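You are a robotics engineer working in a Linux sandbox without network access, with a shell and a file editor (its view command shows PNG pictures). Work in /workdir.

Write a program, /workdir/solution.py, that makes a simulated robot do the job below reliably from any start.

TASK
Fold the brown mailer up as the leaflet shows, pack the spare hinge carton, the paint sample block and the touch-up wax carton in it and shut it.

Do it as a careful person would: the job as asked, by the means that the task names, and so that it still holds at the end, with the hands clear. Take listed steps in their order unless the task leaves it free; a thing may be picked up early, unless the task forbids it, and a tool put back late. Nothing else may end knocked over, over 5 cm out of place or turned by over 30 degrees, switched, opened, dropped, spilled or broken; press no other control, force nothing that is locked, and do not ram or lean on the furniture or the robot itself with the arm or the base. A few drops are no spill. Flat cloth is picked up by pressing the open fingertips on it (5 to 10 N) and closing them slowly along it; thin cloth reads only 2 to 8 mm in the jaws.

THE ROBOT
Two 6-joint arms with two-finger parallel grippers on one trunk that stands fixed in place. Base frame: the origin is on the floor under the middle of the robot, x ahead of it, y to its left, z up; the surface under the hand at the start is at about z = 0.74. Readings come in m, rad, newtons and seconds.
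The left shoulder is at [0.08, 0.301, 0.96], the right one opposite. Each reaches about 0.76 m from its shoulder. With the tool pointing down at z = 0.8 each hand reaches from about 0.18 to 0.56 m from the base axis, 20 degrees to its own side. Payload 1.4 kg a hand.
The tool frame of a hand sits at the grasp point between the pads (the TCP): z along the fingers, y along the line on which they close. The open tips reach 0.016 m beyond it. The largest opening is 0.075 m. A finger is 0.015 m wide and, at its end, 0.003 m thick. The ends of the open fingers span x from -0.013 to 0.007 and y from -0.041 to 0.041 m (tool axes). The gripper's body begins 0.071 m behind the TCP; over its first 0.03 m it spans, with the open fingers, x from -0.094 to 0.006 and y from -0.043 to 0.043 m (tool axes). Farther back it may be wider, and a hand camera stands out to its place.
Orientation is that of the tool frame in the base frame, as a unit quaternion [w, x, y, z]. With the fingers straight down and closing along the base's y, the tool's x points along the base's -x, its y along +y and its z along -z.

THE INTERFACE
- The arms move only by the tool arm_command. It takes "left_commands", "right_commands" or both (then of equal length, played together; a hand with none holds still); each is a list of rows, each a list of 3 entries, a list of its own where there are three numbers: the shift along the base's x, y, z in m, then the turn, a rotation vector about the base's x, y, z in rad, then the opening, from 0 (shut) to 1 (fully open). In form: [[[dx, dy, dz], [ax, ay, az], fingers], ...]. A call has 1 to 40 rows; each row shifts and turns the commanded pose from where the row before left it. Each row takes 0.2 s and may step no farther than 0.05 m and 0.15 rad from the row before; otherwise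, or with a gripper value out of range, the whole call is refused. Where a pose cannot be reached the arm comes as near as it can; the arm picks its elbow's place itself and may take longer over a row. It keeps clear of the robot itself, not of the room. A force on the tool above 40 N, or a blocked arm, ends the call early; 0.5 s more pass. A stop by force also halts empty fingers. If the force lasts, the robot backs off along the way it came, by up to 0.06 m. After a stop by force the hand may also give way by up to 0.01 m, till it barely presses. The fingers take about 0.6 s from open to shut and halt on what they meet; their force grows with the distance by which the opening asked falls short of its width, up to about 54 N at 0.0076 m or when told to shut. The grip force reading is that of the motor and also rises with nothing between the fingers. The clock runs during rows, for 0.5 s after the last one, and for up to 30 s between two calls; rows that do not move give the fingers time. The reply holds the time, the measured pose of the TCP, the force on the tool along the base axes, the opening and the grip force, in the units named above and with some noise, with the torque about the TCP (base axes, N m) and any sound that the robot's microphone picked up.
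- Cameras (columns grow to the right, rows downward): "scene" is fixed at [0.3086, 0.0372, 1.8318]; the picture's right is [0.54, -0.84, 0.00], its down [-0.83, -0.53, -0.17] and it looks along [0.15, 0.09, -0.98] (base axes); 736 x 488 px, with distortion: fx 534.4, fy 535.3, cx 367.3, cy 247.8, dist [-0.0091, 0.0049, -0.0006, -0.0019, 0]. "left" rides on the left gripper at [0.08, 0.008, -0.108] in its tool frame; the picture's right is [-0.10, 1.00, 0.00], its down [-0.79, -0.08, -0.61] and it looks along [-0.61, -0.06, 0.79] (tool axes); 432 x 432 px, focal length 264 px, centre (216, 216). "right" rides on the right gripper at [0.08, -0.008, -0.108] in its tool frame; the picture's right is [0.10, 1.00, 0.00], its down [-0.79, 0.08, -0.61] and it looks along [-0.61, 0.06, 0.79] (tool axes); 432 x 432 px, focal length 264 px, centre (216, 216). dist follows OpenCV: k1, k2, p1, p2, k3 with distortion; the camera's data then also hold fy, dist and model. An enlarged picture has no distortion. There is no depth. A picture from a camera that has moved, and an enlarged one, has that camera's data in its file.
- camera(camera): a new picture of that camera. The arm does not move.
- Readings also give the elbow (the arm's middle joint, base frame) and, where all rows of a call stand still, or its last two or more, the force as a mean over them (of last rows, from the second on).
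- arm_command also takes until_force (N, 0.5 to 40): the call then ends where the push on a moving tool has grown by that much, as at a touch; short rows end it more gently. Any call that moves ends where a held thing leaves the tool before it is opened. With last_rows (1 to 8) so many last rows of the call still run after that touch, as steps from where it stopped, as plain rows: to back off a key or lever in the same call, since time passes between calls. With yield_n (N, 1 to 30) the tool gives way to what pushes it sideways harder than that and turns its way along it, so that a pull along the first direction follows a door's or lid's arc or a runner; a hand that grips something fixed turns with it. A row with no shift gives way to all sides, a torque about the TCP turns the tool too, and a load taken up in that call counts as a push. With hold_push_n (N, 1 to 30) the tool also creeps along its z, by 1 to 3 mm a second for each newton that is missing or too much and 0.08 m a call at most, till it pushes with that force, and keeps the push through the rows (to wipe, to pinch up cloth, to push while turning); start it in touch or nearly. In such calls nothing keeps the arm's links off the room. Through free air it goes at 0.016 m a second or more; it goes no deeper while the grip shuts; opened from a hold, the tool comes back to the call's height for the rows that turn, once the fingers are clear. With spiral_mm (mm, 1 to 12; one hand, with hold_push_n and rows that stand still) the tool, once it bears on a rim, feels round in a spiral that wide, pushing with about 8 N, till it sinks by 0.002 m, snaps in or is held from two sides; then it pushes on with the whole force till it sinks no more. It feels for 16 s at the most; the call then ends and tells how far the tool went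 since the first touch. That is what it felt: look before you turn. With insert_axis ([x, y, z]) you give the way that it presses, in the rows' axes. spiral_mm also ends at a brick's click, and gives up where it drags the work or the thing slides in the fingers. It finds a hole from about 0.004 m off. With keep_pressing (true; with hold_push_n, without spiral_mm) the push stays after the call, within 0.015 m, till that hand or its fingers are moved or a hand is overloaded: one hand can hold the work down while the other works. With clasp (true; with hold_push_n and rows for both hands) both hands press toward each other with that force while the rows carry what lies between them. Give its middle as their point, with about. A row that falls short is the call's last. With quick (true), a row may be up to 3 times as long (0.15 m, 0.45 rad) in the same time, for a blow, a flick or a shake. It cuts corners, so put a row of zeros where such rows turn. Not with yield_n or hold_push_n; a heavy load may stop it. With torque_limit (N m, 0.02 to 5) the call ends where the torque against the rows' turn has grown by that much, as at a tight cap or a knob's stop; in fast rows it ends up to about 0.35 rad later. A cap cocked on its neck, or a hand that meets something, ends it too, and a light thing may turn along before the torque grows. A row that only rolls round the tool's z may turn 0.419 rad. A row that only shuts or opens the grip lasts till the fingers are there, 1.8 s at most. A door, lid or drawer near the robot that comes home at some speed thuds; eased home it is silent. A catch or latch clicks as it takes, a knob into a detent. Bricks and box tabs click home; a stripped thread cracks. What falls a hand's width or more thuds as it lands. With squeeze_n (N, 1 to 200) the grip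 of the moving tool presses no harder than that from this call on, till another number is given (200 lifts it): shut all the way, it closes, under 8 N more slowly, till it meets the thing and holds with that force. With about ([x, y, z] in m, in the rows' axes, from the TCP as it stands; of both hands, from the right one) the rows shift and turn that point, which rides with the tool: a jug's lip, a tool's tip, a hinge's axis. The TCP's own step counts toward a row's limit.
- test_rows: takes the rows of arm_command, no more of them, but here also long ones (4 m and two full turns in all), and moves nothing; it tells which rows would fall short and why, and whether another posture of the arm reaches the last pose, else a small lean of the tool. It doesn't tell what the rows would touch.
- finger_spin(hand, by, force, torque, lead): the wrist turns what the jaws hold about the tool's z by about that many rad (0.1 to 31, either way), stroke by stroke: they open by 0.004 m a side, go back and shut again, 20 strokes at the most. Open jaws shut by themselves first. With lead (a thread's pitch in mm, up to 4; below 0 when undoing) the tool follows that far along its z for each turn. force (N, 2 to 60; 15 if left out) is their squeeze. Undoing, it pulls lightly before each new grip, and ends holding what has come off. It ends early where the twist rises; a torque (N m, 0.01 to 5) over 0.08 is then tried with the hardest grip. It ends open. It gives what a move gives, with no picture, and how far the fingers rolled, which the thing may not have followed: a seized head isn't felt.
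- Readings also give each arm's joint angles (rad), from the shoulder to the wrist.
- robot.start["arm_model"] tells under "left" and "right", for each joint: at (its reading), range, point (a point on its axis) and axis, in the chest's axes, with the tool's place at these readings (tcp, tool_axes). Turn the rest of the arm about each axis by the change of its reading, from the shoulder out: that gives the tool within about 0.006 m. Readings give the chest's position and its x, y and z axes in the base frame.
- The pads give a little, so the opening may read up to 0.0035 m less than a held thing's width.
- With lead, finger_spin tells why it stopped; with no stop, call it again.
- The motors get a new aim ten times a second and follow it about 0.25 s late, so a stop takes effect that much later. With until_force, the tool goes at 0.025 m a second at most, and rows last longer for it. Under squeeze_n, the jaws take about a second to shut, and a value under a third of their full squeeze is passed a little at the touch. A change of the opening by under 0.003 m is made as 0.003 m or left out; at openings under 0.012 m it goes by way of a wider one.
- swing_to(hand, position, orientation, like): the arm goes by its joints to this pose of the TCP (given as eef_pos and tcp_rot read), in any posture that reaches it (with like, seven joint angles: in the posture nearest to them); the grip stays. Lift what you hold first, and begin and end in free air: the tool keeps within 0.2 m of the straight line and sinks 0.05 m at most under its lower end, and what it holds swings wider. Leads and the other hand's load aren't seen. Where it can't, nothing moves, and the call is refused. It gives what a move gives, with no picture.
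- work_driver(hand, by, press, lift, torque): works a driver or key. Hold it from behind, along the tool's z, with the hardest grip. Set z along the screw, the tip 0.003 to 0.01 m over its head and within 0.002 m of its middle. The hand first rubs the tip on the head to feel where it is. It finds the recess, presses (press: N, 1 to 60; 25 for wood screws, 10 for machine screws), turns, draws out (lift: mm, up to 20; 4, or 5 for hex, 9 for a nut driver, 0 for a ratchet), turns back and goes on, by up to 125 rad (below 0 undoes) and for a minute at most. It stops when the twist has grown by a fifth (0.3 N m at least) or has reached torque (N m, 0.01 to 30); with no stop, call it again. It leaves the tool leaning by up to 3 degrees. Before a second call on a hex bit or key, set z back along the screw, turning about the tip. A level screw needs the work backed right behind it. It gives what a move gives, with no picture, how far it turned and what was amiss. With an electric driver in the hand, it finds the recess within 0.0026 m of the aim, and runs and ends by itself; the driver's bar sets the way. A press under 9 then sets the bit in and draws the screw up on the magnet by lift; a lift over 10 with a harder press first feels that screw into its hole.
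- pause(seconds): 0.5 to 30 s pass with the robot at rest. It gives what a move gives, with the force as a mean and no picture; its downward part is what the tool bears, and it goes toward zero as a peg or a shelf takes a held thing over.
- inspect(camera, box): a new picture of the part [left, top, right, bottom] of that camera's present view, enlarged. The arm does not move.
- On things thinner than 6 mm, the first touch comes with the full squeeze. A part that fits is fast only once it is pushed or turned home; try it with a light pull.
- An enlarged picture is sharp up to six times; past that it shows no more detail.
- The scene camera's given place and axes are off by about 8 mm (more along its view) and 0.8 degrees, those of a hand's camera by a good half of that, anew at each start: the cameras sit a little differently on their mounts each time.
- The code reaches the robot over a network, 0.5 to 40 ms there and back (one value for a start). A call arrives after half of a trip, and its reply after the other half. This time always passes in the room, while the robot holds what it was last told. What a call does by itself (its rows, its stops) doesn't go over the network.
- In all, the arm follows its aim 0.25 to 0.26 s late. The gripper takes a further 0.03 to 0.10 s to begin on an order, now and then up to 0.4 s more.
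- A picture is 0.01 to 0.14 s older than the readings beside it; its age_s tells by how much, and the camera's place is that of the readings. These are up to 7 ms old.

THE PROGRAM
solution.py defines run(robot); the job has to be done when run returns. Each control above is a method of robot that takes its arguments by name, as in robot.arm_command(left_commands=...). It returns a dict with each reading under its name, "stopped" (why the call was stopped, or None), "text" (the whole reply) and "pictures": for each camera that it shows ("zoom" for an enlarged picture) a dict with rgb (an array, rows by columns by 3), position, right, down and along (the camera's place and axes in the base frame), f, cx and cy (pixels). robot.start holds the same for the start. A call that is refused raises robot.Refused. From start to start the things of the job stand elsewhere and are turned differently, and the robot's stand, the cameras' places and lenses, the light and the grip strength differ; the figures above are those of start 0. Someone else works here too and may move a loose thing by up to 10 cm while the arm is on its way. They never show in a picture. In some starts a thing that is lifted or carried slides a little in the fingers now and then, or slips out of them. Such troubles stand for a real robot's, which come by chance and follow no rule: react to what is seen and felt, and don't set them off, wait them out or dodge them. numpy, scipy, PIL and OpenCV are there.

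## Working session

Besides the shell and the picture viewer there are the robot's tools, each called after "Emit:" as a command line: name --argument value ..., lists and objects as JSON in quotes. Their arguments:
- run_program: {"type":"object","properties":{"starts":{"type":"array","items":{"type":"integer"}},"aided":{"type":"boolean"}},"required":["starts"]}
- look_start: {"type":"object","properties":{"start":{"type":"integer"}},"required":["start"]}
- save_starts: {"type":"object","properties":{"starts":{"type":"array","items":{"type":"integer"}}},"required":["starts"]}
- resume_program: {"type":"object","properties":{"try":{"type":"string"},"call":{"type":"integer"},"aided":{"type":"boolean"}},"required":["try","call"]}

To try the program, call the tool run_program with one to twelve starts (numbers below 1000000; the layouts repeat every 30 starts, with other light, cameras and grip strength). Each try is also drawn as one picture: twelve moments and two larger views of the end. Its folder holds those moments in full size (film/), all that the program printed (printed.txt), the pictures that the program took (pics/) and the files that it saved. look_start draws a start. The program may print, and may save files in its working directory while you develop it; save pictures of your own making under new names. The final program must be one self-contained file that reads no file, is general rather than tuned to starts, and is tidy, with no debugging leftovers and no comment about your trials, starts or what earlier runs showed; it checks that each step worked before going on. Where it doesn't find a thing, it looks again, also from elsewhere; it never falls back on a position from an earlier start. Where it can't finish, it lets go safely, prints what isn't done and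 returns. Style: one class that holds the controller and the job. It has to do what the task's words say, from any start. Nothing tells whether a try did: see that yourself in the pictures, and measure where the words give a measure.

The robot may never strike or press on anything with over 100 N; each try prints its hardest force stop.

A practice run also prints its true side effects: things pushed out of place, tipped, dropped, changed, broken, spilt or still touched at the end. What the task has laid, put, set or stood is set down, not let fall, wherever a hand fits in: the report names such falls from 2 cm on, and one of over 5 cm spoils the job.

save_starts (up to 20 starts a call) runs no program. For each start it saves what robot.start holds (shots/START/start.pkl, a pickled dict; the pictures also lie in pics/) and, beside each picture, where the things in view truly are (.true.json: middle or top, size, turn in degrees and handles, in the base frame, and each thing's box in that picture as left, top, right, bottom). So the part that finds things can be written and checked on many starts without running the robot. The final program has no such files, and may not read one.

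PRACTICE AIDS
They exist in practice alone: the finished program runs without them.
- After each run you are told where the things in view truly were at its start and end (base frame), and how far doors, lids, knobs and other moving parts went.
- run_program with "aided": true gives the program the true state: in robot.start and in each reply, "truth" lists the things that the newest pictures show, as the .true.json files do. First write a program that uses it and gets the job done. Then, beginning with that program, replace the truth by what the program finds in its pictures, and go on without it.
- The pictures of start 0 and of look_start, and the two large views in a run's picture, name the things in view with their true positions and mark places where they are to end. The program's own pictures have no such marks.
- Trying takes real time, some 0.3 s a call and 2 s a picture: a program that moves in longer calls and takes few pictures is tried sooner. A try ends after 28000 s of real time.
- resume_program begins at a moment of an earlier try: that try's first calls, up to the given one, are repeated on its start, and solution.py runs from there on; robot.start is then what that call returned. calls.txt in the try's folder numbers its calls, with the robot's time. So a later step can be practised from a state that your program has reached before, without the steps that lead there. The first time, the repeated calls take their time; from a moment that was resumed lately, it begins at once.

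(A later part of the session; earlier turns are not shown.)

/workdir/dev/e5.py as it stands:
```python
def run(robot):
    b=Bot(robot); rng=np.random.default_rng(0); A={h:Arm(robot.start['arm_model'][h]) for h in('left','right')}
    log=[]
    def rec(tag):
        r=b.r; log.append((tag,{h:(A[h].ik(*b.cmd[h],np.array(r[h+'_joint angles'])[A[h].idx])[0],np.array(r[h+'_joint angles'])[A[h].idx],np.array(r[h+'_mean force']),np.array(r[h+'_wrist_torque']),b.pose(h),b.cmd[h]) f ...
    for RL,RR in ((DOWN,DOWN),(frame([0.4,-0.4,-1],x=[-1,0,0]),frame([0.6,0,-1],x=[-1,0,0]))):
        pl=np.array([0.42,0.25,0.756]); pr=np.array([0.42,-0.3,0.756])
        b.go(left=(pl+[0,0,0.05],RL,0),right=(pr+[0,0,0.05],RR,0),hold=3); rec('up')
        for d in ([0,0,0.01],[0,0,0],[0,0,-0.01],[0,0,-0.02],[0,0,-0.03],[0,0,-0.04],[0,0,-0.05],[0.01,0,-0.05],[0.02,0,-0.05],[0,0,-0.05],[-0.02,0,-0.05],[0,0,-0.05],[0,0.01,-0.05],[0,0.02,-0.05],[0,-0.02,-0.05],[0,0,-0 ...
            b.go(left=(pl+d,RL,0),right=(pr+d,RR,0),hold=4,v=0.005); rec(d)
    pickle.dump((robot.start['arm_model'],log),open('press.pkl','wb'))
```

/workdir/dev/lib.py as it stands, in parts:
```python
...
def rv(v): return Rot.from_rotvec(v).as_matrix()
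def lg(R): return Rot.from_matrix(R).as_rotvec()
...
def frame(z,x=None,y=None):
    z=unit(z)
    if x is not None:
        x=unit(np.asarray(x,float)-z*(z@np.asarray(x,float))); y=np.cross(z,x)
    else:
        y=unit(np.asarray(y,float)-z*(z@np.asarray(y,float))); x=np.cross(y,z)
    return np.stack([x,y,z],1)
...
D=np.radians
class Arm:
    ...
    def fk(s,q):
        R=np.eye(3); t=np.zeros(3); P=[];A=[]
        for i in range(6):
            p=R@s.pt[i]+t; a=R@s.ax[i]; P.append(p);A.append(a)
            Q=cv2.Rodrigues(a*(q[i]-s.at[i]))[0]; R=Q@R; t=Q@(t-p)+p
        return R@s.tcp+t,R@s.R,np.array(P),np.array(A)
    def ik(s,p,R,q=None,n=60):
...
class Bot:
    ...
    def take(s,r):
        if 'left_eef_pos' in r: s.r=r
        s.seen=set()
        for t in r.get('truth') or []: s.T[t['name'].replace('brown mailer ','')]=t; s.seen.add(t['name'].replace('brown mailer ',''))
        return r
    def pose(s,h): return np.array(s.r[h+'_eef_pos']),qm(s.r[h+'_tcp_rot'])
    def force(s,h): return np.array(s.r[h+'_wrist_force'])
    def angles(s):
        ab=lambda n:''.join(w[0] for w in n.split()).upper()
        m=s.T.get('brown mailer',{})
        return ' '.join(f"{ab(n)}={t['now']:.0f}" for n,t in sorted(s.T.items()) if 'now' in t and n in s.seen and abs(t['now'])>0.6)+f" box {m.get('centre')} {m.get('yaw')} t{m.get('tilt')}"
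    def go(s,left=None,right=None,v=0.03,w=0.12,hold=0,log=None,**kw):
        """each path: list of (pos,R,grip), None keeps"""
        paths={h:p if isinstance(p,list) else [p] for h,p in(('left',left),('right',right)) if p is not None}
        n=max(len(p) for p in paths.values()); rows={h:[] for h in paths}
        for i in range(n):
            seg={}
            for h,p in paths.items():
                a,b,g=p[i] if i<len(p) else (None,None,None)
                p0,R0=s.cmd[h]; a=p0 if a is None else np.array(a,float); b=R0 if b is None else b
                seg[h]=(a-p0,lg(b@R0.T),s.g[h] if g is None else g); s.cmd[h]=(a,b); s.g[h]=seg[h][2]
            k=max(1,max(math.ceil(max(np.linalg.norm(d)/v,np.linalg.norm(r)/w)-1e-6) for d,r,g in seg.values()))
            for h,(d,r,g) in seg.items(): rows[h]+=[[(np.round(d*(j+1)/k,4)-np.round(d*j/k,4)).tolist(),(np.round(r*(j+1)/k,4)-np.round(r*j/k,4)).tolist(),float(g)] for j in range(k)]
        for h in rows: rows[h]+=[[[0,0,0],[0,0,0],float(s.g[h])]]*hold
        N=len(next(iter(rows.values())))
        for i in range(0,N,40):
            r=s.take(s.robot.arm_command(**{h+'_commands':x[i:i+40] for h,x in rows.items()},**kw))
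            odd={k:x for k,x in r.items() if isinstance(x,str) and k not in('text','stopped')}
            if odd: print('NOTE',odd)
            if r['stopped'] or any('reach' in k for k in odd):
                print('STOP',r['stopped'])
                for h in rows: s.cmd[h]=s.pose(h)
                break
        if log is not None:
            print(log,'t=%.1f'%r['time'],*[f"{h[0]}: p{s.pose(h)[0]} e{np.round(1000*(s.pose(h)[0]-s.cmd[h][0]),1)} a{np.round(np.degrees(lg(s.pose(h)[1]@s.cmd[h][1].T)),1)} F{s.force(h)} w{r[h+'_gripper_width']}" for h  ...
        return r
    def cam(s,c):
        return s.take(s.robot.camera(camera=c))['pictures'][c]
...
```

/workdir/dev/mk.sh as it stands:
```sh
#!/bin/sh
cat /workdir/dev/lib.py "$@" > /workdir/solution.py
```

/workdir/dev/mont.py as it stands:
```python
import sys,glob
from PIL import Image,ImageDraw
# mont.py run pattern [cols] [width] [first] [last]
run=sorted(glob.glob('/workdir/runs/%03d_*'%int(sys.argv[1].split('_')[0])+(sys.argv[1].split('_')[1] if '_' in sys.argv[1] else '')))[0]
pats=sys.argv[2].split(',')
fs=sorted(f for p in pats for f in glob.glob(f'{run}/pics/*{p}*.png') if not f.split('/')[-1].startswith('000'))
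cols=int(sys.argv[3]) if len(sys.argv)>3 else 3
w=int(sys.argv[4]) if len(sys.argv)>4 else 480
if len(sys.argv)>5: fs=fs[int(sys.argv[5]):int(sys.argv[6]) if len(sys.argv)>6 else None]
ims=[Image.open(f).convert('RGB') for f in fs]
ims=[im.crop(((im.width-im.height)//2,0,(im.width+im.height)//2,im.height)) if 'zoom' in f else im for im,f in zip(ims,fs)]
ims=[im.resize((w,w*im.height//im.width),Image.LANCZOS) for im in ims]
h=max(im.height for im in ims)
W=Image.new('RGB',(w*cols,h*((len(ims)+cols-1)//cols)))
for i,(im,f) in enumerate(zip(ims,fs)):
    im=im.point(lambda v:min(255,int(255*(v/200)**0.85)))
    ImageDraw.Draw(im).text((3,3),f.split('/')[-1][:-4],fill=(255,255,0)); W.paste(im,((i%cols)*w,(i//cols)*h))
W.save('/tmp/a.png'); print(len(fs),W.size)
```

```bash
cd /workdir; cat runs/010_start0/calls.txt | tr '\n' ';' | sed 's/arm_command//g'; python3 - <<'EOF'
s=open('dev/e5.py').read()
s=s.replace("r[h+'_mean force']","r.get(h+'_mean force',r[h+'_wrist_force'])")
i=s.index("for d in ("); j=s.index("\n",i)
s=s[:i]+"for d in ([0,0,0.01],[0,0,0],[0,0,-0.005],[0,0,-0.01],[0,0,-0.015],[0,0,-0.02],[0,0,-0.025],[0.01,0,-0.025],[0,0,-0.025],[-0.01,0,-0.025],[0,0,-0.025],[0,0.01,-0.025],[0,-0.01,-0.025],[0,0,-0.025],[0,0,-0.015],[0,0,-0.005],[0,0,0.005],[0,0,0.015]):"+s[j:]
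open('dev/e5.py','w').write(s)
EOF
dev/mk.sh dev/e5.py
```

```text
1 3.8 s ;2 6.7 s ;3 8.4 s ;4 10.2 s ;5 11.9 s ;6 13.6 s ;7 15.4 s ;8 17.1 s ;9 18.9 s ;10 20.6 s ;11 22.7 s ;12 24.9 s ;13 27.0 s ;14 28.8 s ;15 30.5 s ;16 33.4 s ;17 35.6 s ;18 37.7 s ;19 39.9 s ;20 42.0 s ;21 44.1 s ;22 46.3 s ;23 49.2 s ;24 51.0 s ;25 52.7 s ;26 54.4 s ;27 56.2 s ;28 57.4 s ;29 59.8 s ;
```

Emit:
run_program --starts '[0]'

```text
start 0: the program ran to its end; ended at 70 s after 38 calls; force stops 0; side effects: none; picture: runs/011_start0/film.png
truly, at the start (base frame, m): brown mailer middle [0.43, 0.126, 0.741], turned -92.0 degrees; spare hinge carton middle [0.588, 0.294, 0.75], turned 22.0 degrees; brown mailer inside top [0.434, 0.126, 0.743], turned -92.0 degrees; paint sample block middle [0.302, 0.42, 0.748], turned -84.0 degrees; touch-up wax carton middle [0.298, -0.154, 0.749], turned -122.0 degrees; brown mailer right front ear middle [0.332, 0.002, 0.741], turned to -0.0 degrees (shut 90.0, open 0.0); brown mailer front wall middle [0.336, 0.13, 0.741], turned to 0.0 degrees (shut 90.0, open 0.0); brown mailer right outer wall middle [0.424, -0.01, 0.741], turned to 0.0 degrees (shut 90.0, open 0.0); brown mailer right wall top middle [0.423, -0.045, 0.741], turned to 0.0 degrees (shut 90.0, open 0.0); brown mailer right inner wall middle [0.422, -0.081, 0.741], turned to 0.0 degrees (shut 90.0, open 0.0); brown mailer left front ear middle [0.342, 0.257, 0.741], turned to -0.0 degrees (shut 90.0, open 0.0); brown mailer left wall top middle [0.436, 0.298, 0.741], turned to 0.0 degrees (shut 90.0, open 0.0); brown mailer left inner wall middle [0.438, 0.333, 0.741], turned to 0.0 degrees (shut 90.0, open 0.0); brown mailer left outer wall middle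 [0.435, 0.262, 0.741], turned to 0.0 degrees (shut 90.0, open 0.0); brown mailer right back ear middle [0.517, -0.005, 0.741], turned to 0.0 degrees (shut 90.0, open 0.0); brown mailer back wall middle [0.524, 0.123, 0.741], turned to -0.0 degrees (shut 90.0, open 0.0)
truly, at the end (base frame, m): brown mailer middle [0.433, 0.12, 0.742], turned -92.0 degrees; spare hinge carton middle [0.588, 0.294, 0.75], turned 23.0 degrees; brown mailer inside top [0.437, 0.119, 0.743], turned -92.0 degrees; paint sample block middle [0.302, 0.42, 0.748], turned -84.0 degrees; touch-up wax carton middle [0.298, -0.154, 0.749], turned -122.0 degrees; brown mailer left outer wall middle [0.438, 0.256, 0.742], turned to -0.0 degrees (shut 90.0, open 0.0); brown mailer left wall top middle [0.439, 0.291, 0.742], turned to 0.1 degrees (shut 90.0, open 0.0); brown mailer left front ear middle [0.345, 0.25, 0.742], turned to 0.0 degrees (shut 90.0, open 0.0); brown mailer left inner wall middle [0.44, 0.327, 0.742], turned to 0.0 degrees (shut 90.0, open 0.0); brown mailer left back ear middle [0.53, 0.244, 0.742], turned to 0.0 degrees (shut 90.0, open 0.0); brown mailer front wall middle [0.339, 0.123, 0.742], turned to 0.0 degrees (shut 90.0, open 0.0); brown mailer back wall middle [0.527, 0.116, 0.742], turned to -0.0 degrees (shut 90.0, open 0.0); brown mailer left lid wing middle [0.624, 0.229, 0.742], turned to 0.0 degrees (shut 90.0, open 0.0); brown mailer right inner wall middle [0.426, -0.087, 0.742], turned to 0.0 degrees (shut 90.0, open 0.0); brown mailer lid middle [0.619, 0.113, 0.741], turned to 0.0 degrees (shut 90.0, open 0.0); brown mailer right wall top middle [0.427, -0.052, 0.742], turned to 0.0 degrees (shut 90.0, open 0.0)
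truly, parts that move: brown mailer right front ear turns from 90 (shut) to 0 (open) degrees: -0 at the start, -0 to -0 on the way, -0 at the end; brown mailer front wall turns from 90 (shut) to 0 (open) degrees: 0 at the start, 0 to 0 on the way, 0 at the end; brown mailer right outer wall turns from 90 (shut) to 0 (open) degrees: 0 at the start, 0 to 0 on the way, 0 at the end; brown mailer right wall top turns from 90 (shut) to 0 (open) degrees: 0 at the start, 0 to 0 on the way, 0 at the end; brown mailer right inner wall turns from 90 (shut) to 0 (open) degrees: 0 at the start, 0 to 0 on the way, 0 at the end; brown mailer left front ear turns from 90 (shut) to 0 (open) degrees: -0 at the start, -0 to -0 on the way, 0 at the end; brown mailer left wall top turns from 90 (shut) to 0 (open) degrees: 0 at the start, 0 to 0.1 on the way, 0.1 at the end; brown mailer left inner wall turns from 90 (shut) to 0 (open) degrees: 0 at the start, 0 to 0 on the way, 0 at the end
```

```bash
cd /workdir; python3 -c "
import sys; sys.path.insert(0,'dev')
from lib import *; from plot import *
m,log=pickle.load(open(f'runs/011_start0/press.pkl','rb'))
np.set_printoptions(precision=1)
for h in('right','left'):
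    A=Arm(m[h]); T=[];E=[]
    for t,l in log:
        qc,q,F,M,po,cm=l[h]
        p,R,P,Ax=A.fk(q); J=np.r_[np.cross(Ax,p-P).T,Ax.T]; tau=J.T@np.r_[F,M]; T.append(tau);E.append(q-qc)
        if h=='right': print(t,((po[0]-[0.42,-0.3,0.756])*1000),'F',F,'e',((q-qc)*1000).round().astype(int),'tau',np.array2string(tau,precision=1))
    T=np.array(T);E=np.array(E); print([np.polyfit(E[:,i],T[:,i],1)[0].round(1) for i in range(6)])
"
```

```text
up [-7.8 -0.4 54. ] F [-4.  -0.1  0.1] e [  2 -23  23  12   9   9] tau [-0.   0.6  1.5  1.   0.  -0. ]
[0, 0, 0.01] [ 5.4 -0.4 19.2] F [0.1 0.2 1.5] e [  2 -17 -16  16   9   7] tau [ 0.  -0.5 -0.3  0.1  0.   0. ]
[0, 0, 0] [ 7.  -0.3  9.8] F [0.3 0.1 1.4] e [  2 -18 -19  17   9   7] tau [-0.  -0.5 -0.3  0.   0.   0. ]
[0, 0, -0.005] [ 6.7 -0.4  5. ] F [0.5 0.3 1.6] e [  2 -17 -20  19   9   7] tau [ 0.1 -0.6 -0.4  0.  -0.   0.1]
[0, 0, -0.01] [ 6.5 -0.7 -0.7] F [-0.   0.   1.4] e [  2 -16 -18  19   9   7] tau [-0.1 -0.4 -0.2  0.1  0.   0.1]
[0, 0, -0.015] [ 7.2 -0.7 -1.6] F [-0.1 -0.   4.7] e [  2 -27 -20  28   9   7] tau [-0.  -1.6 -0.7  0.2  0.1  0. ]
[0, 0, -0.02] [ 7.2 -0.8 -1.9] F [-0.9  0.2  7.7] e [  2 -38 -22  41   9   7] tau [ 0.  -2.4 -0.8  0.6  0.   0. ]
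[0, 0, -0.025] [ 7.3 -0.9 -2.2] F [-1.5 -0.1 10.1] e [  2 -50 -23  53   9   7] tau [-0.1 -3.2 -1.   0.8  0.1 -0. ]
[0.01, 0, -0.025] [ 7.7 -0.6 -2.1] F [-5.   0.2 11. ] e [  2 -54  -6  67   9   7] tau [ 0.  -2.9  0.1  1.6 -0.   0.1]
[0, 0, -0.025] [ 7.5 -0.9 -1.9] F [ 3.3  0.1 12.8] e [  0 -38 -44  76   7   7] tau [ 0.  -5.  -3.2 -0.1  0.   0. ]
[-0.01, 0, -0.025] [ 6.5 -1.1 -2. ] F [ 3.7  0.3 13.1] e [  0 -43 -45  44   7   5] tau [ 0.1 -5.2 -3.5 -0.3 -0.   0. ]
[0, 0, -0.025] [ 6.8 -0.8 -2.1] F [-3.4  0.1 10.9] e [  0 -57  -9  40   7   5] tau [ 0.  -3.  -0.4  1.3 -0.   0. ]
[0, 0.01, -0.025] [ 7.1  1.9 -2.4] F [-3.2 -1.7 11. ] e [-15 -57 -10  40  14 -16] tau [-0.6 -3.1 -0.5  1.2  0.3 -0.1]
[0, -0.01, -0.025] [ 7.1 -2.8 -2.1] F [-3.7  1.7 10.6] e [ 11 -57 -12  41 -16  15] tau [ 0.6 -2.9 -0.3  1.3 -0.3  0.1]
[0, 0, -0.025] [ 7.  -0.1 -2.4] F [-3.4 -0.1 11.5] e [ -7 -55 -13  43 -16  -9] tau [-0.1 -3.3 -0.5  1.3 -0.   0. ]
[0, 0, -0.015] [ 6.9  0.1 -1.4] F [-1.2 -0.3  7.6] e [ -7 -32 -10  16 -16  -9] tau [-0.1 -2.4 -0.7  0.6  0.  -0. ]
[0, 0, -0.005] [ 6.4  0.1 -1. ] F [-0.4 -0.4  3. ] e [ -5 -10  -8  -7 -14  -9] tau [-0.1 -1.  -0.4  0.2  0.  -0. ]
[0, 0, 0.005] [-0.2 -0.4  0.8] F [ 1.2 -0.2 -0.9] e [ -5  12  -3  -8 -11  -9] tau [-0.   0.  -0.4 -0.4  0.  -0. ]
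[0, 0, 0.015] [-5.7 -0.4  4.2] F [ 1.2 -0.5 -1.9] e [ -5  28   4  -7 -11  -7] tau [-0.1  0.3 -0.3 -0.5  0.  -0. ]
up [-2.6 -0.8 44.3] F [ 3.  -0.3 -1. ] e [-3 21 -8 11 -7 -5] tau [-0.1 -0.1 -0.9 -0.5  0.  -0. ]
[0, 0, 0.01] [ 5.3 -0.6 17.3] F [0.7 0.  1.7] e [ -3 -15 -15  17  -7  -5] tau [ 0.  -0.7 -0.7 -0.2 -0.  -0. ]
[0, 0, 0] [ 5.  -0.9  6.6] F [ 0.3 -0.2  2.1] e [ -5 -15 -13  15  -7  -5] tau [-0.  -0.7 -0.6 -0.2  0.  -0. ]
[0, 0, -0.005] [ 5.  -0.6  2.3] F [ 0.2 -0.   2.1] e [ -3 -17 -13  18  -7  -5] tau [-0.  -0.7 -0.5 -0.2  0.   0. ]
[0, 0, -0.01] [ 5.1 -0.5 -0.7] F [-1.2 -0.5  5.5] e [ -3 -24 -13  25  -7  -5] tau [-0.1 -1.6 -0.6 -0.1  0.  -0.1]
[0, 0, -0.015] [ 5.1 -0.5 -1.1] F [-4.  -0.7 10.8] e [ -3 -41 -14  43  -7  -5] tau [-0.2 -2.8 -0.6  0.   0.1 -0.1]
[0, 0, -0.02] [ 5.1 -1.1 -1.6] F [-7.3 -0.1 17.6] e [ -3 -60 -13  59  -7  -5] tau [-0.  -4.4 -0.5  0.3 -0.  -0. ]
[0, 0, -0.025] [ 5.2 -1.1 -2. ] F [-10.1  -0.2  23.3] e [ -3 -79 -14  78  -5  -5] tau [-0.1 -5.8 -0.6  0.4  0.  -0. ]
[0.01, 0, -0.025] [ 5.7 -0.7 -2.2] F [-17.2  -0.7  29.4] e [ -3 -94  16  75  -5  -5] tau [-0.2 -6.5  1.1  1.5  0.1 -0.1]
[0, 0, -0.025] [ 5.4 -0.5 -2.1] F [-11.1  -0.3  27.8] e [ -3 -77 -17  83  -5  -5] tau [-0.1 -7.1 -1.2  0.2  0.   0. ]
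[-0.01, 0, -0.025] [ 4.5 -1.  -2.3] F [-9.4 -0.1 24.4] e [ -3 -66 -21  39  -5  -5] tau [-0.1 -6.3 -1.2 -0.1  0.   0. ]
[0, 0, -0.025] [ 4.8 -1.  -2.3] F [-14.5  -0.2  24.6] e [ -3 -82  14  30  -5  -5] tau [-0.1 -5.5  0.9  1.   0.  -0. ]
[0, 0.01, -0.025] [ 4.9  1.1 -2.4] F [-14.4  -2.   24.8] e [-13 -83  14  31  17 -30] tau [-0.6 -5.5  0.9  1.   0.4 -0.2]
[0, -0.01, -0.025] [ 4.7 -3.8 -2.2] F [-14.6   2.   25.4] e [ 11 -83   8  40  -9  20] tau [ 0.6 -5.7  0.8  1.  -0.3  0.1]
[0, 0, -0.025] [ 4.8 -0.8 -2.3] F [-15.   -0.6  27.8] e [ -5 -82   7  43  -9  -3] tau [-0.2 -6.4  0.4  0.9  0.1 -0.1]
[0, 0, -0.015] [ 4.9 -0.6 -1.4] F [-9.2 -0.5 16.5] e [ -3 -47   7   8  -5  -3] tau [-0.2 -3.8  0.4  0.6  0.1 -0.1]
[0, 0, -0.005] [ 4.9 -0.8 -0.6] F [-3.7 -0.1  6.4] e [ -5 -10   8 -26  -5  -3] tau [-0.  -1.5  0.2  0.2 -0.  -0. ]
[0, 0, 0.005] [ 1.4 -0.8  0.3] F [ 0.2 -0.4 -1.6] e [ -3  20   5 -34  -5  -3] tau [-0.1  0.5  0.2  0.1  0.  -0.1]
[0, 0, 0.015] [-6.4 -0.6  5.9] F [-0.1 -0.5 -2.5] e [ -3  24  11 -13  -5  -3] tau [-0.1  0.8  0.5  0.2  0.  -0. ]
[np.float64(38.3), np.float64(65.3), np.float64(58.3), np.float64(8.8), np.float64(5.8), np.float64(6.0)]
[np.float64(76.5), np.float64(54.1), np.float64(77.8), np.float64(11.2), np.float64(9.6), np.float64(7.7)]
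```

```bash
cd /workdir
cat >> dev/lib.py <<'EOF'
KP=np.array([80,80,80,10,10,10.]); DB=np.array([0.006,0.02,0.016,0.013,0.011,0.010])
Z=np.array([0,0,1.]); TIP=0.016
class W:
    """way point of the finger tips"""
    def __init__(s,p=None,R=None,g=None,F=(0,0,0),n=None): s.p,s.R,s.g,s.F,s.n=p,R,g,np.array(F,float),n
class Rob(Bot):
    def __init__(s,robot):
        super().__init__(robot); s.A={h:Arm(robot.start['arm_model'][h]) for h in('left','right')}
        s.q={h:s.joints(h) for h in s.A}; s.fr={h:np.zeros(6) for h in s.A}
        s.goal={h:W(s.tip(h),s.pose(h)[1],s.g[h]) for h in s.A}; s.off={h:np.zeros(3) for h in s.A}
    def restore(s,path,key):
        d=pickle.load(open(path,'rb'))[key]; s.__dict__.update(d)
        s.goal={h:W(*w) for h,w in s.goal.items()}
    def snap(s):
        import copy
        return copy.deepcopy({'q':s.q,'fr':s.fr,'cmd':s.cmd,'g':s.g,'off':s.off,'goal':{h:(w.p,w.R,w.g,w.F) for h,w in s.goal.items()}})
    def joints(s,h): return np.array(s.r[h+'_joint angles'])[s.A[h].idx]
    def tip(s,h): p,R=s.pose(h); return p+TIP*R[:,2]
    def play(s,left=None,right=None,v=0.025,w=0.1,hold=0,log=None,**kw):
        paths={h:p if isinstance(p,list) else [p] for h,p in(('left',left),('right',right)) if p is not None}
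        pts={h:[] for h in paths}
        for i in range(max(len(p) for p in paths.values())):
            seg={}; k=1
            for h,p in paths.items():
                a=s.goal[h]; b=p[i] if i<len(p) else a
                b=W(a.p if b.p is None else np.array(b.p,float),a.R if b.R is None else b.R,a.g if b.g is None else b.g,b.F,b.n if i<len(p) else None)
                seg[h]=(a,b,lg(b.R@a.R.T)); s.goal[h]=b
                k=max(k,b.n or math.ceil(max(np.linalg.norm(b.p-a.p)/v,np.linalg.norm(seg[h][2])/w)-1e-6))
            for h,(a,b,r) in seg.items():
                for t in np.arange(1,k+1)/k: pts[h].append((a.p+t*(b.p-a.p),rv(t*r)@a.R,b.g,a.F+t*(b.F-a.F)))
        cm={}
        for h in pts:
            A=s.A[h]; cm[h]=[]; worst=0
            for p,R,g,F in pts[h]:
                p=p+s.off[h]
                q,e=A.ik(p-TIP*R[:,2],R,s.q[h]); worst=max(worst,e)
                s.fr[h]=np.clip(s.fr[h]+(q-s.q[h])/0.002,-1,1); s.q[h]=q
                _,_,P,Ax=A.fk(q)
                qc=np.clip(q+DB*s.fr[h]+(np.cross(Ax,p-P)@F)/KP,A.rng[:,0]+0.003,A.rng[:,1]-0.003)
                cm[h].append(A.fk(qc)[:2]+(g,))
            if worst>0.002: print('IK',h,worst,s.q[h])
        r=s.go(**cm,v=0.049,w=0.149,hold=hold,**kw)
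        if log is not None:
            print(log,*[f"{h[0]}: e{np.round(1000*(s.tip(h)-s.goal[h].p-s.off[h])).astype(int)} F{s.force(h).round().astype(int)}"+(f" w{r[h+'_gripper_width']*1000:.1f}" if s.g[h]<0.3 and r[h+'_gripper_width']>0.001 else '') for h in pts],s.angles() if s.T else '')
        return r
EOF
cat > dev/e2.py <<'EOF'
def run(robot):
    b=Rob(robot)
    a=D(-92.2); U=np.array([np.cos(a),np.sin(a),0]); V=np.array([-np.sin(a),np.cos(a),0]); C=np.array([0.43,0.126,0.74])
    P=lambda u,v,z: C+u*U+v*V+z*Z
    RL=frame(-Z+0.3*U,x=-V)
    RR=frame(-Z+0.4*V,y=-V)
    b.play(left=W(P(-0.06,0.03,0.04),RL,0),right=W(P(0.05,-0.15,0.04),RR,0),log='a')
    b.play(left=[W(P(-0.06,0.03,0.003)),W(F=-8*Z,n=3)],right=[W(P(0.05,-0.145,0.0)),W(F=-2*Z,n=3)],v=0.01,log='dn')
    b.play(right=[W(P(0.05,-0.128,0.0),F=-2*Z),W(F=-1*Z+2*V,n=2)],v=0.005,log='in')
    b.cam('right')
    for th,r,f in ((5,0.065,2.5),(10,0.065,2.5),(20,0.064,1.5),(35,0.06,0.5),(60,0.055,0),(90,0.055,0)):
        b.play(right=W(P(0.05,-0.0615-r*np.cos(D(th)),r*np.sin(D(th))),F=f*V),v=0.005,log='th%d'%th)
        if th in(20,90): b.cam('right'); print(b.angles())
    b.play(right=W(P(0.05,-0.14,0.06)),v=0.01,log='back')
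    b.cam('right');print(b.angles())
    for i in range(2):
        b.take(robot.pause(seconds=10)); print(b.angles())
EOF
dev/mk.sh dev/e2.py
```

```text
(no output)
```

Emit:
run_program --starts '[0]' --aided true

```text
start 0: the program ran to its end; ended at 39 s after 16 calls; force stops 0; side effects: spares is still touched; picture: runs/012_start0/film.png
truly, at the start (base frame, m): brown mailer middle [0.43, 0.126, 0.741], turned -92.0 degrees; spare hinge carton middle [0.588, 0.294, 0.75], turned 22.0 degrees; brown mailer inside top [0.434, 0.126, 0.743], turned -92.0 degrees; paint sample block middle [0.302, 0.42, 0.748], turned -84.0 degrees; touch-up wax carton middle [0.298, -0.154, 0.749], turned -122.0 degrees; brown mailer right front ear middle [0.332, 0.002, 0.741], turned to -0.0 degrees (shut 90.0, open 0.0); brown mailer front wall middle [0.336, 0.13, 0.741], turned to 0.0 degrees (shut 90.0, open 0.0); brown mailer right outer wall middle [0.424, -0.01, 0.741], turned to 0.0 degrees (shut 90.0, open 0.0); brown mailer right wall top middle [0.423, -0.045, 0.741], turned to 0.0 degrees (shut 90.0, open 0.0); brown mailer right inner wall middle [0.422, -0.081, 0.741], turned to 0.0 degrees (shut 90.0, open 0.0); brown mailer left front ear middle [0.342, 0.257, 0.741], turned to -0.0 degrees (shut 90.0, open 0.0); brown mailer left wall top middle [0.436, 0.298, 0.741], turned to 0.0 degrees (shut 90.0, open 0.0); brown mailer left inner wall middle [0.438, 0.333, 0.741], turned to 0.0 degrees (shut 90.0, open 0.0); brown mailer left outer wall middle [0.435, 0.262, 0.741], turned to 0.0 degrees (shut 90.0, open 0.0); brown mailer right back ear middle [0.517, -0.005, 0.741], turned to 0.0 degrees (shut 90.0, open 0.0);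 brown mailer back wall middle [0.524, 0.123, 0.741], turned to -0.0 degrees (shut 90.0, open 0.0)
truly, at the end (base frame, m): brown mailer middle [0.431, 0.126, 0.741], turned -92.0 degrees; spare hinge carton middle [0.588, 0.294, 0.75], turned 22.0 degrees; brown mailer inside top [0.435, 0.126, 0.743], turned -92.0 degrees; paint sample block middle [0.302, 0.42, 0.748], turned -84.0 degrees; touch-up wax carton middle [0.298, -0.154, 0.749], turned -122.0 degrees; brown mailer left outer wall middle [0.435, 0.262, 0.742], turned to 0.0 degrees (shut 90.0, open 0.0); brown mailer left back ear middle [0.527, 0.25, 0.742], turned to 0.0 degrees (shut 90.0, open 0.0); brown mailer back wall middle [0.525, 0.123, 0.741], turned to 0.0 degrees (shut 90.0, open 0.0); brown mailer front wall middle [0.337, 0.129, 0.742], turned to -0.0 degrees (shut 90.0, open 0.0); brown mailer left wall top middle [0.436, 0.298, 0.742], turned to -0.0 degrees (shut 90.0, open 0.0); brown mailer right front ear middle [0.334, 0.001, 0.742], turned to 0.0 degrees (shut 90.0, open 0.0); brown mailer left front ear middle [0.342, 0.256, 0.742], turned to 0.0 degrees (shut 90.0, open 0.0); brown mailer left inner wall middle [0.437, 0.333, 0.742], turned to -0.0 degrees (shut 90.0, open 0.0); brown mailer left lid wing middle [0.621, 0.236, 0.742], turned to 0.0 degrees (shut 90.0, open 0.0); brown mailer lid middle [0.617, 0.12, 0.741], turned to -0.0 degrees (shut 90.0, open 0.0); brown mailer right outer wall middle [0.426, -0.01, 0.742], turned to -0.0 degrees (shut 90.0, open 0.0)
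truly, parts that move: brown mailer right front ear turns from 90 (shut) to 0 (open) degrees: -0 at the start, -0 to -0 on the way, 0 at the end; brown mailer front wall turns from 90 (shut) to 0 (open) degrees: 0 at the start, 0 to 0 on the way, -0 at the end; brown mailer right outer wall turns from 90 (shut) to 0 (open) degrees: 0 at the start, 0 to 0 on the way, -0 at the end; brown mailer right wall top turns from 90 (shut) to 0 (open) degrees: 0 at the start, 0 to 0 on the way, 0 at the end; brown mailer right inner wall turns from 90 (shut) to 0 (open) degrees: 0 at the start, 0 to 0 on the way, 0 at the end; brown mailer left front ear turns from 90 (shut) to 0 (open) degrees: -0 at the start, -0 to -0 on the way, 0 at the end; brown mailer left wall top turns from 90 (shut) to 0 (open) degrees: 0 at the start, 0 to 0 on the way, -0 at the end; brown mailer left inner wall turns from 90 (shut) to 0 (open) degrees: 0 at the start, 0 to 0 on the way, -0 at the end
a l: e[ 0  2 -1] F[-5  1  0] r: e[-3 -3 -1] F[1 0 1]  box [0.43, 0.126, 0.741] -92.0 t0
dn l: e[-2  1 -6] F[0 1 7] r: e[-2 -2  3] F[-2  0  6]  box [0.43, 0.126, 0.741] -92.0 t0
in r: e[-7  0  3] F[-3 -4  2]  box [0.43, 0.126, 0.741] -92.0 t0
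th5 r: e[0 1 0] F[-3 -1 -1]  box [0.43, 0.126, 0.741] -92.0 t0
th10 r: e[ 8 -2 -2] F[-1  0 -2]  box [0.431, 0.126, 0.741] -92.0 t0
th20 r: e[ 6 -2 -4] F[-1 -1 -2]  box [0.431, 0.126, 0.741] -92.0 t0
 box [0.431, 0.126, 0.741] -92.0 t0
th35 r: e[ 1 -3 -5] F[-1 -1 -2]  box [0.431, 0.126, 0.741] -92.0 t0
th60 r: e[-2 -1 -3] F[-3 -5  1]  box [0.431, 0.126, 0.741] -92.0 t0
th90 r: e[ 0 -2  1] F[-3 -6  0]  box [0.431, 0.126, 0.741] -92.0 t0
 box [0.431, 0.126, 0.741] -92.0 t0
back r: e[-1 -3 -4] F[ 3  5 -1]  box [0.431, 0.126, 0.741] -92.0 t0
 box [0.431, 0.126, 0.741] -92.0 t0
 box [0.431, 0.126, 0.741] -92.0 t0
 box [0.431, 0.126, 0.741] -92.0 t0
```

```bash
cd /workdir; python3 dev/mont.py 12 right 4 400
```

```text
4 (1600, 400)
```

View /tmp/a.png

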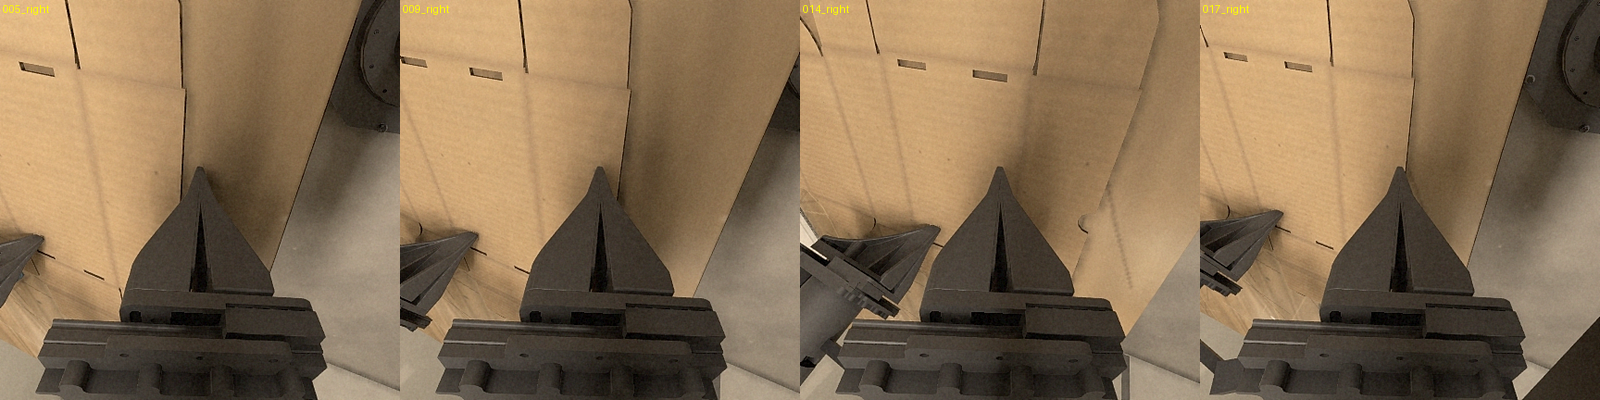

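```bash
cd /workdir; cat > dev/e2.py <<'EOF'
def run(robot):
    b=Rob(robot)
    a=D(-92.2); U=np.array([np.cos(a),np.sin(a),0]); V=np.array([-np.sin(a),np.cos(a),0]); C=np.array([0.43,0.126,0.74])
    P=lambda u,v,z: C+u*U+v*V+z*Z
    hz=lambda: b.take(robot.inspect(camera='right',box=[156,120,276,240]))
    RL=frame(-Z+0.3*U,x=-V)
    RR=frame(-Z+0.4*V,y=-V)
    b.play(left=W(P(-0.06,0.03,0.04),RL,0),right=W(P(0.05,-0.15,0.04),RR,0))
    b.play(left=[W(P(-0.06,0.03,0.003)),W(F=-12*Z,n=3)],right=[W(P(0.05,-0.14,0.003)),W(F=-0.5*Z,n=3)],v=0.01,log='dn')
    for f in (2,4):
        b.play(right=[W(P(0.05,-0.126,0.003),F=-1*Z+f*V,n=4)],v=0.005,log='in'); hz()
    for z in (0.005,0.007,0.01,0.014):
        b.play(right=W(P(0.05,-0.126,z),F=4*V),v=0.002,log='z%.3f'%z); hz()
    for th,r,f in ((20,0.064,1.5),(35,0.06,0.5),(60,0.055,0),(90,0.055,0)):
        b.play(right=W(P(0.05,-0.0615-r*np.cos(D(th)),r*np.sin(D(th))),F=f*V),v=0.005,log='th%d'%th)
        if th in(20,90): b.cam('right'); print(b.angles())
    b.play(right=W(P(0.05,-0.14,0.06)),v=0.01,log='back')
    b.take(robot.pause(seconds=10)); print(b.angles())
EOF
dev/mk.sh dev/e2.py
```

```text
(no output)
```

Emit:
run_program --starts '[0]' --aided true

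```text
start 0: the program ran to its end; ended at 31 s after 22 calls; force stops 0; side effects: spares is still touched; picture: runs/013_start0/film.png
truly, at the start (base frame, m): brown mailer middle [0.43, 0.126, 0.741], turned -92.0 degrees; spare hinge carton middle [0.588, 0.294, 0.75], turned 22.0 degrees; brown mailer inside top [0.434, 0.126, 0.743], turned -92.0 degrees; paint sample block middle [0.302, 0.42, 0.748], turned -84.0 degrees; touch-up wax carton middle [0.298, -0.154, 0.749], turned -122.0 degrees; brown mailer right front ear middle [0.332, 0.002, 0.741], turned to -0.0 degrees (shut 90.0, open 0.0); brown mailer front wall middle [0.336, 0.13, 0.741], turned to 0.0 degrees (shut 90.0, open 0.0); brown mailer right outer wall middle [0.424, -0.01, 0.741], turned to 0.0 degrees (shut 90.0, open 0.0); brown mailer right wall top middle [0.423, -0.045, 0.741], turned to 0.0 degrees (shut 90.0, open 0.0); brown mailer right inner wall middle [0.422, -0.081, 0.741], turned to 0.0 degrees (shut 90.0, open 0.0); brown mailer left front ear middle [0.342, 0.257, 0.741], turned to -0.0 degrees (shut 90.0, open 0.0); brown mailer left wall top middle [0.436, 0.298, 0.741], turned to 0.0 degrees (shut 90.0, open 0.0); brown mailer left inner wall middle [0.438, 0.333, 0.741], turned to 0.0 degrees (shut 90.0, open 0.0); brown mailer left outer wall middle [0.435, 0.262, 0.741], turned to 0.0 degrees (shut 90.0, open 0.0); brown mailer right back ear middle [0.517, -0.005, 0.741], turned to 0.0 degrees (shut 90.0, open 0.0); brown mailer back wall middle [0.524, 0.123, 0.741], turned to -0.0 degrees (shut 90.0, open 0.0)
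truly, at the end (base frame, m): brown mailer middle [0.432, 0.125, 0.741], turned -91.0 degrees; spare hinge carton middle [0.588, 0.294, 0.75], turned 22.0 degrees; brown mailer inside top [0.436, 0.125, 0.743], turned -91.0 degrees; paint sample block middle [0.302, 0.42, 0.748], turned -84.0 degrees; touch-up wax carton middle [0.298, -0.154, 0.749], turned -122.0 degrees; brown mailer left outer wall middle [0.434, 0.261, 0.741], turned to 0.0 degrees (shut 90.0, open 0.0); brown mailer left back ear middle [0.527, 0.251, 0.742], turned to 0.0 degrees (shut 90.0, open 0.0); brown mailer back wall middle [0.526, 0.124, 0.741], turned to 0.0 degrees (shut 90.0, open 0.0); brown mailer front wall middle [0.338, 0.127, 0.742], turned to -0.0 degrees (shut 90.0, open 0.0); brown mailer left wall top middle [0.435, 0.297, 0.742], turned to -0.0 degrees (shut 90.0, open 0.0); brown mailer right front ear middle [0.337, -0.001, 0.742], turned to 0.0 degrees (shut 90.0, open 0.0); brown mailer left front ear middle [0.341, 0.254, 0.742], turned to 0.0 degrees (shut 90.0, open 0.0); brown mailer left inner wall middle [0.435, 0.332, 0.742], turned to -0.0 degrees (shut 90.0, open 0.0); brown mailer left lid wing middle [0.621, 0.238, 0.742], turned to 0.0 degrees (shut 90.0, open 0.0); brown mailer lid middle [0.618, 0.122, 0.741], turned to -0.0 degrees (shut 90.0, open 0.0); brown mailer right outer wall middle [0.43, -0.011, 0.742], turned to -0.0 degrees (shut 90.0, open 0.0)
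truly, parts that move: brown mailer right front ear turns from 90 (shut) to 0 (open) degrees: -0 at the start, -0 to -0 on the way, 0 at the end; brown mailer front wall turns from 90 (shut) to 0 (open) degrees: 0 at the start, 0 to 0 on the way, -0 at the end; brown mailer right outer wall turns from 90 (shut) to 0 (open) degrees: 0 at the start, 0 to 0 on the way, -0 at the end; brown mailer right wall top turns from 90 (shut) to 0 (open) degrees: 0 at the start, 0 to 0 on the way, 0 at the end; brown mailer right inner wall turns from 90 (shut) to 0 (open) degrees: 0 at the start, 0 to 0 on the way, 0 at the end; brown mailer left front ear turns from 90 (shut) to 0 (open) degrees: -0 at the start, -0 to -0 on the way, 0 at the end; brown mailer left wall top turns from 90 (shut) to 0 (open) degrees: 0 at the start, 0 to 0 on the way, -0 at the end; brown mailer left inner wall turns from 90 (shut) to 0 (open) degrees: 0 at the start, 0 to 0 on the way, -0 at the end
dn l: e[-3  2 -7] F[ 2  1 12] r: e[-2 -5  0] F[-1  1  4]  box [0.43, 0.126, 0.741] -92.0 t0
in r: e[-2 -2  0] F[-5 -5  3]  box [0.43, 0.126, 0.741] -92.0 t0
in r: e[-1 -3  0] F[-6 -3  2]  box [0.43, 0.126, 0.741] -92.0 t0
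z0.005 r: e[ 0 -3 -1] F[-4 -2 -1]  box [0.43, 0.126, 0.741] -92.0 t0
z0.007 r: e[ 2 -2 -1] F[-4 -1 -1]  box [0.432, 0.125, 0.741] -91.0 t0
z0.010 r: e[15 -7  0] F[ 0  0 -2]  box [0.432, 0.125, 0.741] -91.0 t0
z0.014 r: e[16 -5  0] F[-1  0 -3]  box [0.432, 0.125, 0.741] -91.0 t0
th20 r: e[10 -4 -1] F[-1 -1 -1]  box [0.432, 0.125, 0.741] -91.0 t0
 box [0.432, 0.125, 0.741] -91.0 t0
th35 r: e[ 2 -3 -3] F[ 1  0 -1]  box [0.432, 0.125, 0.741] -91.0 t0
th60 r: e[ 1 -2 -1] F[-2 -5  0]  box [0.432, 0.125, 0.741] -91.0 t0
th90 r: e[1 0 2] F[-3 -5  1]  box [0.432, 0.125, 0.741] -91.0 t0
 box [0.432, 0.125, 0.741] -91.0 t0
back r: e[-2 -3 -6] F[1 6 0]  box [0.432, 0.125, 0.741] -91.0 t0
 box [0.432, 0.125, 0.741] -91.0 t0
```

```bash
cd /workdir; python3 dev/mont.py 13 right,zoom 4 350
```

```text
8 (1400, 700)
```

View /tmp/a.png

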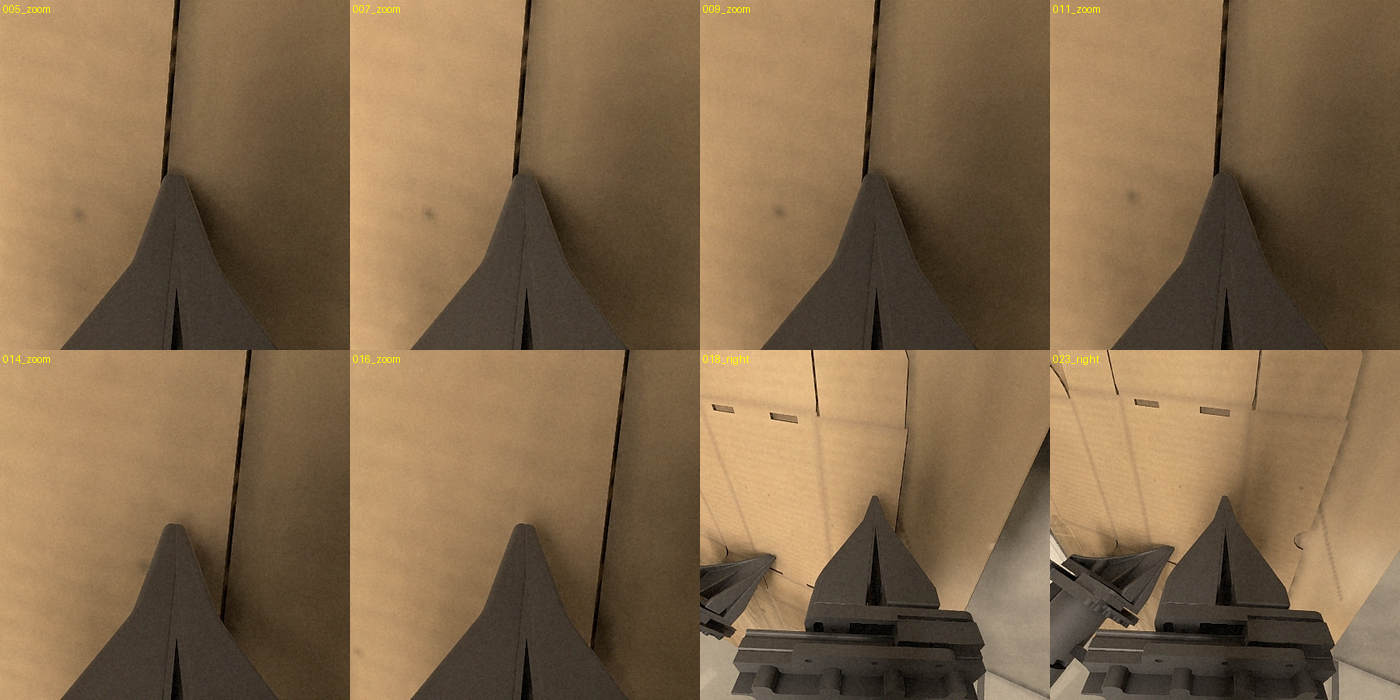

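```bash
cd /workdir; cat > dev/e6.py <<'EOF'
def run(robot):
    b=Rob(robot)
    def box():
        m=b.T['brown mailer']; a=D(m['yaw']); U=np.array([np.cos(a),np.sin(a),0]); V=np.array([-np.sin(a),np.cos(a),0]); C=np.array(m['centre'][:2]+[0.74])
        return U,V,(lambda u,v,z: C+u*U+v*V+z*Z)
    U,V,P=box()
    hz=lambda: b.cam('right')
    RL=frame(-Z+0.2*U,x=-U)
    b.play(left=W(P(-0.07,0.02,0.04),RL,1))
    b.play(left=[W(P(-0.07,0.02,0.003)),W(F=-14*Z,n=3)],v=0.01,log='hold')
    for name,R,g,dy in (('pad8',frame(-Z+0.14*V,y=-V),1,0.0375),('shut',frame(-Z,y=-V),0,0),('edge',frame(-Z,x=-V),0,0),('pad30',frame(-Z+0.58*V,y=-V),1,0.0375),('pad55',frame(-Z+1.4*V,y=-V),1,0.0375)):
        U,V,P=box(); print(name)
        Q=lambda v,z: P(0.06,v,z)-dy*R[:,1]
        b.play(right=W(Q(-0.15,0.07)))
        b.play(right=W(Q(-0.145,0.04),R,g))
        b.play(right=[W(Q(-0.145,0.003)),W(F=-1*Z,n=3)],v=0.01)
        b.play(right=[W(Q(-0.126,0.003),F=-1*Z+2*V,n=4),W(F=4*V-0.5*Z,n=3)],v=0.005,log='in'); hz()
        b.play(right=W(Q(-0.126,0.010),F=4*V),v=0.002,log='z10')
        b.play(right=W(Q(-0.125,0.018),F=3*V),v=0.002,log='z18'); hz(); print(b.angles())
        b.play(right=W(Q(-0.16,0.018)),v=0.01,log='back')
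EOF
dev/mk.sh dev/e6.py
```

```text
(no output)
```

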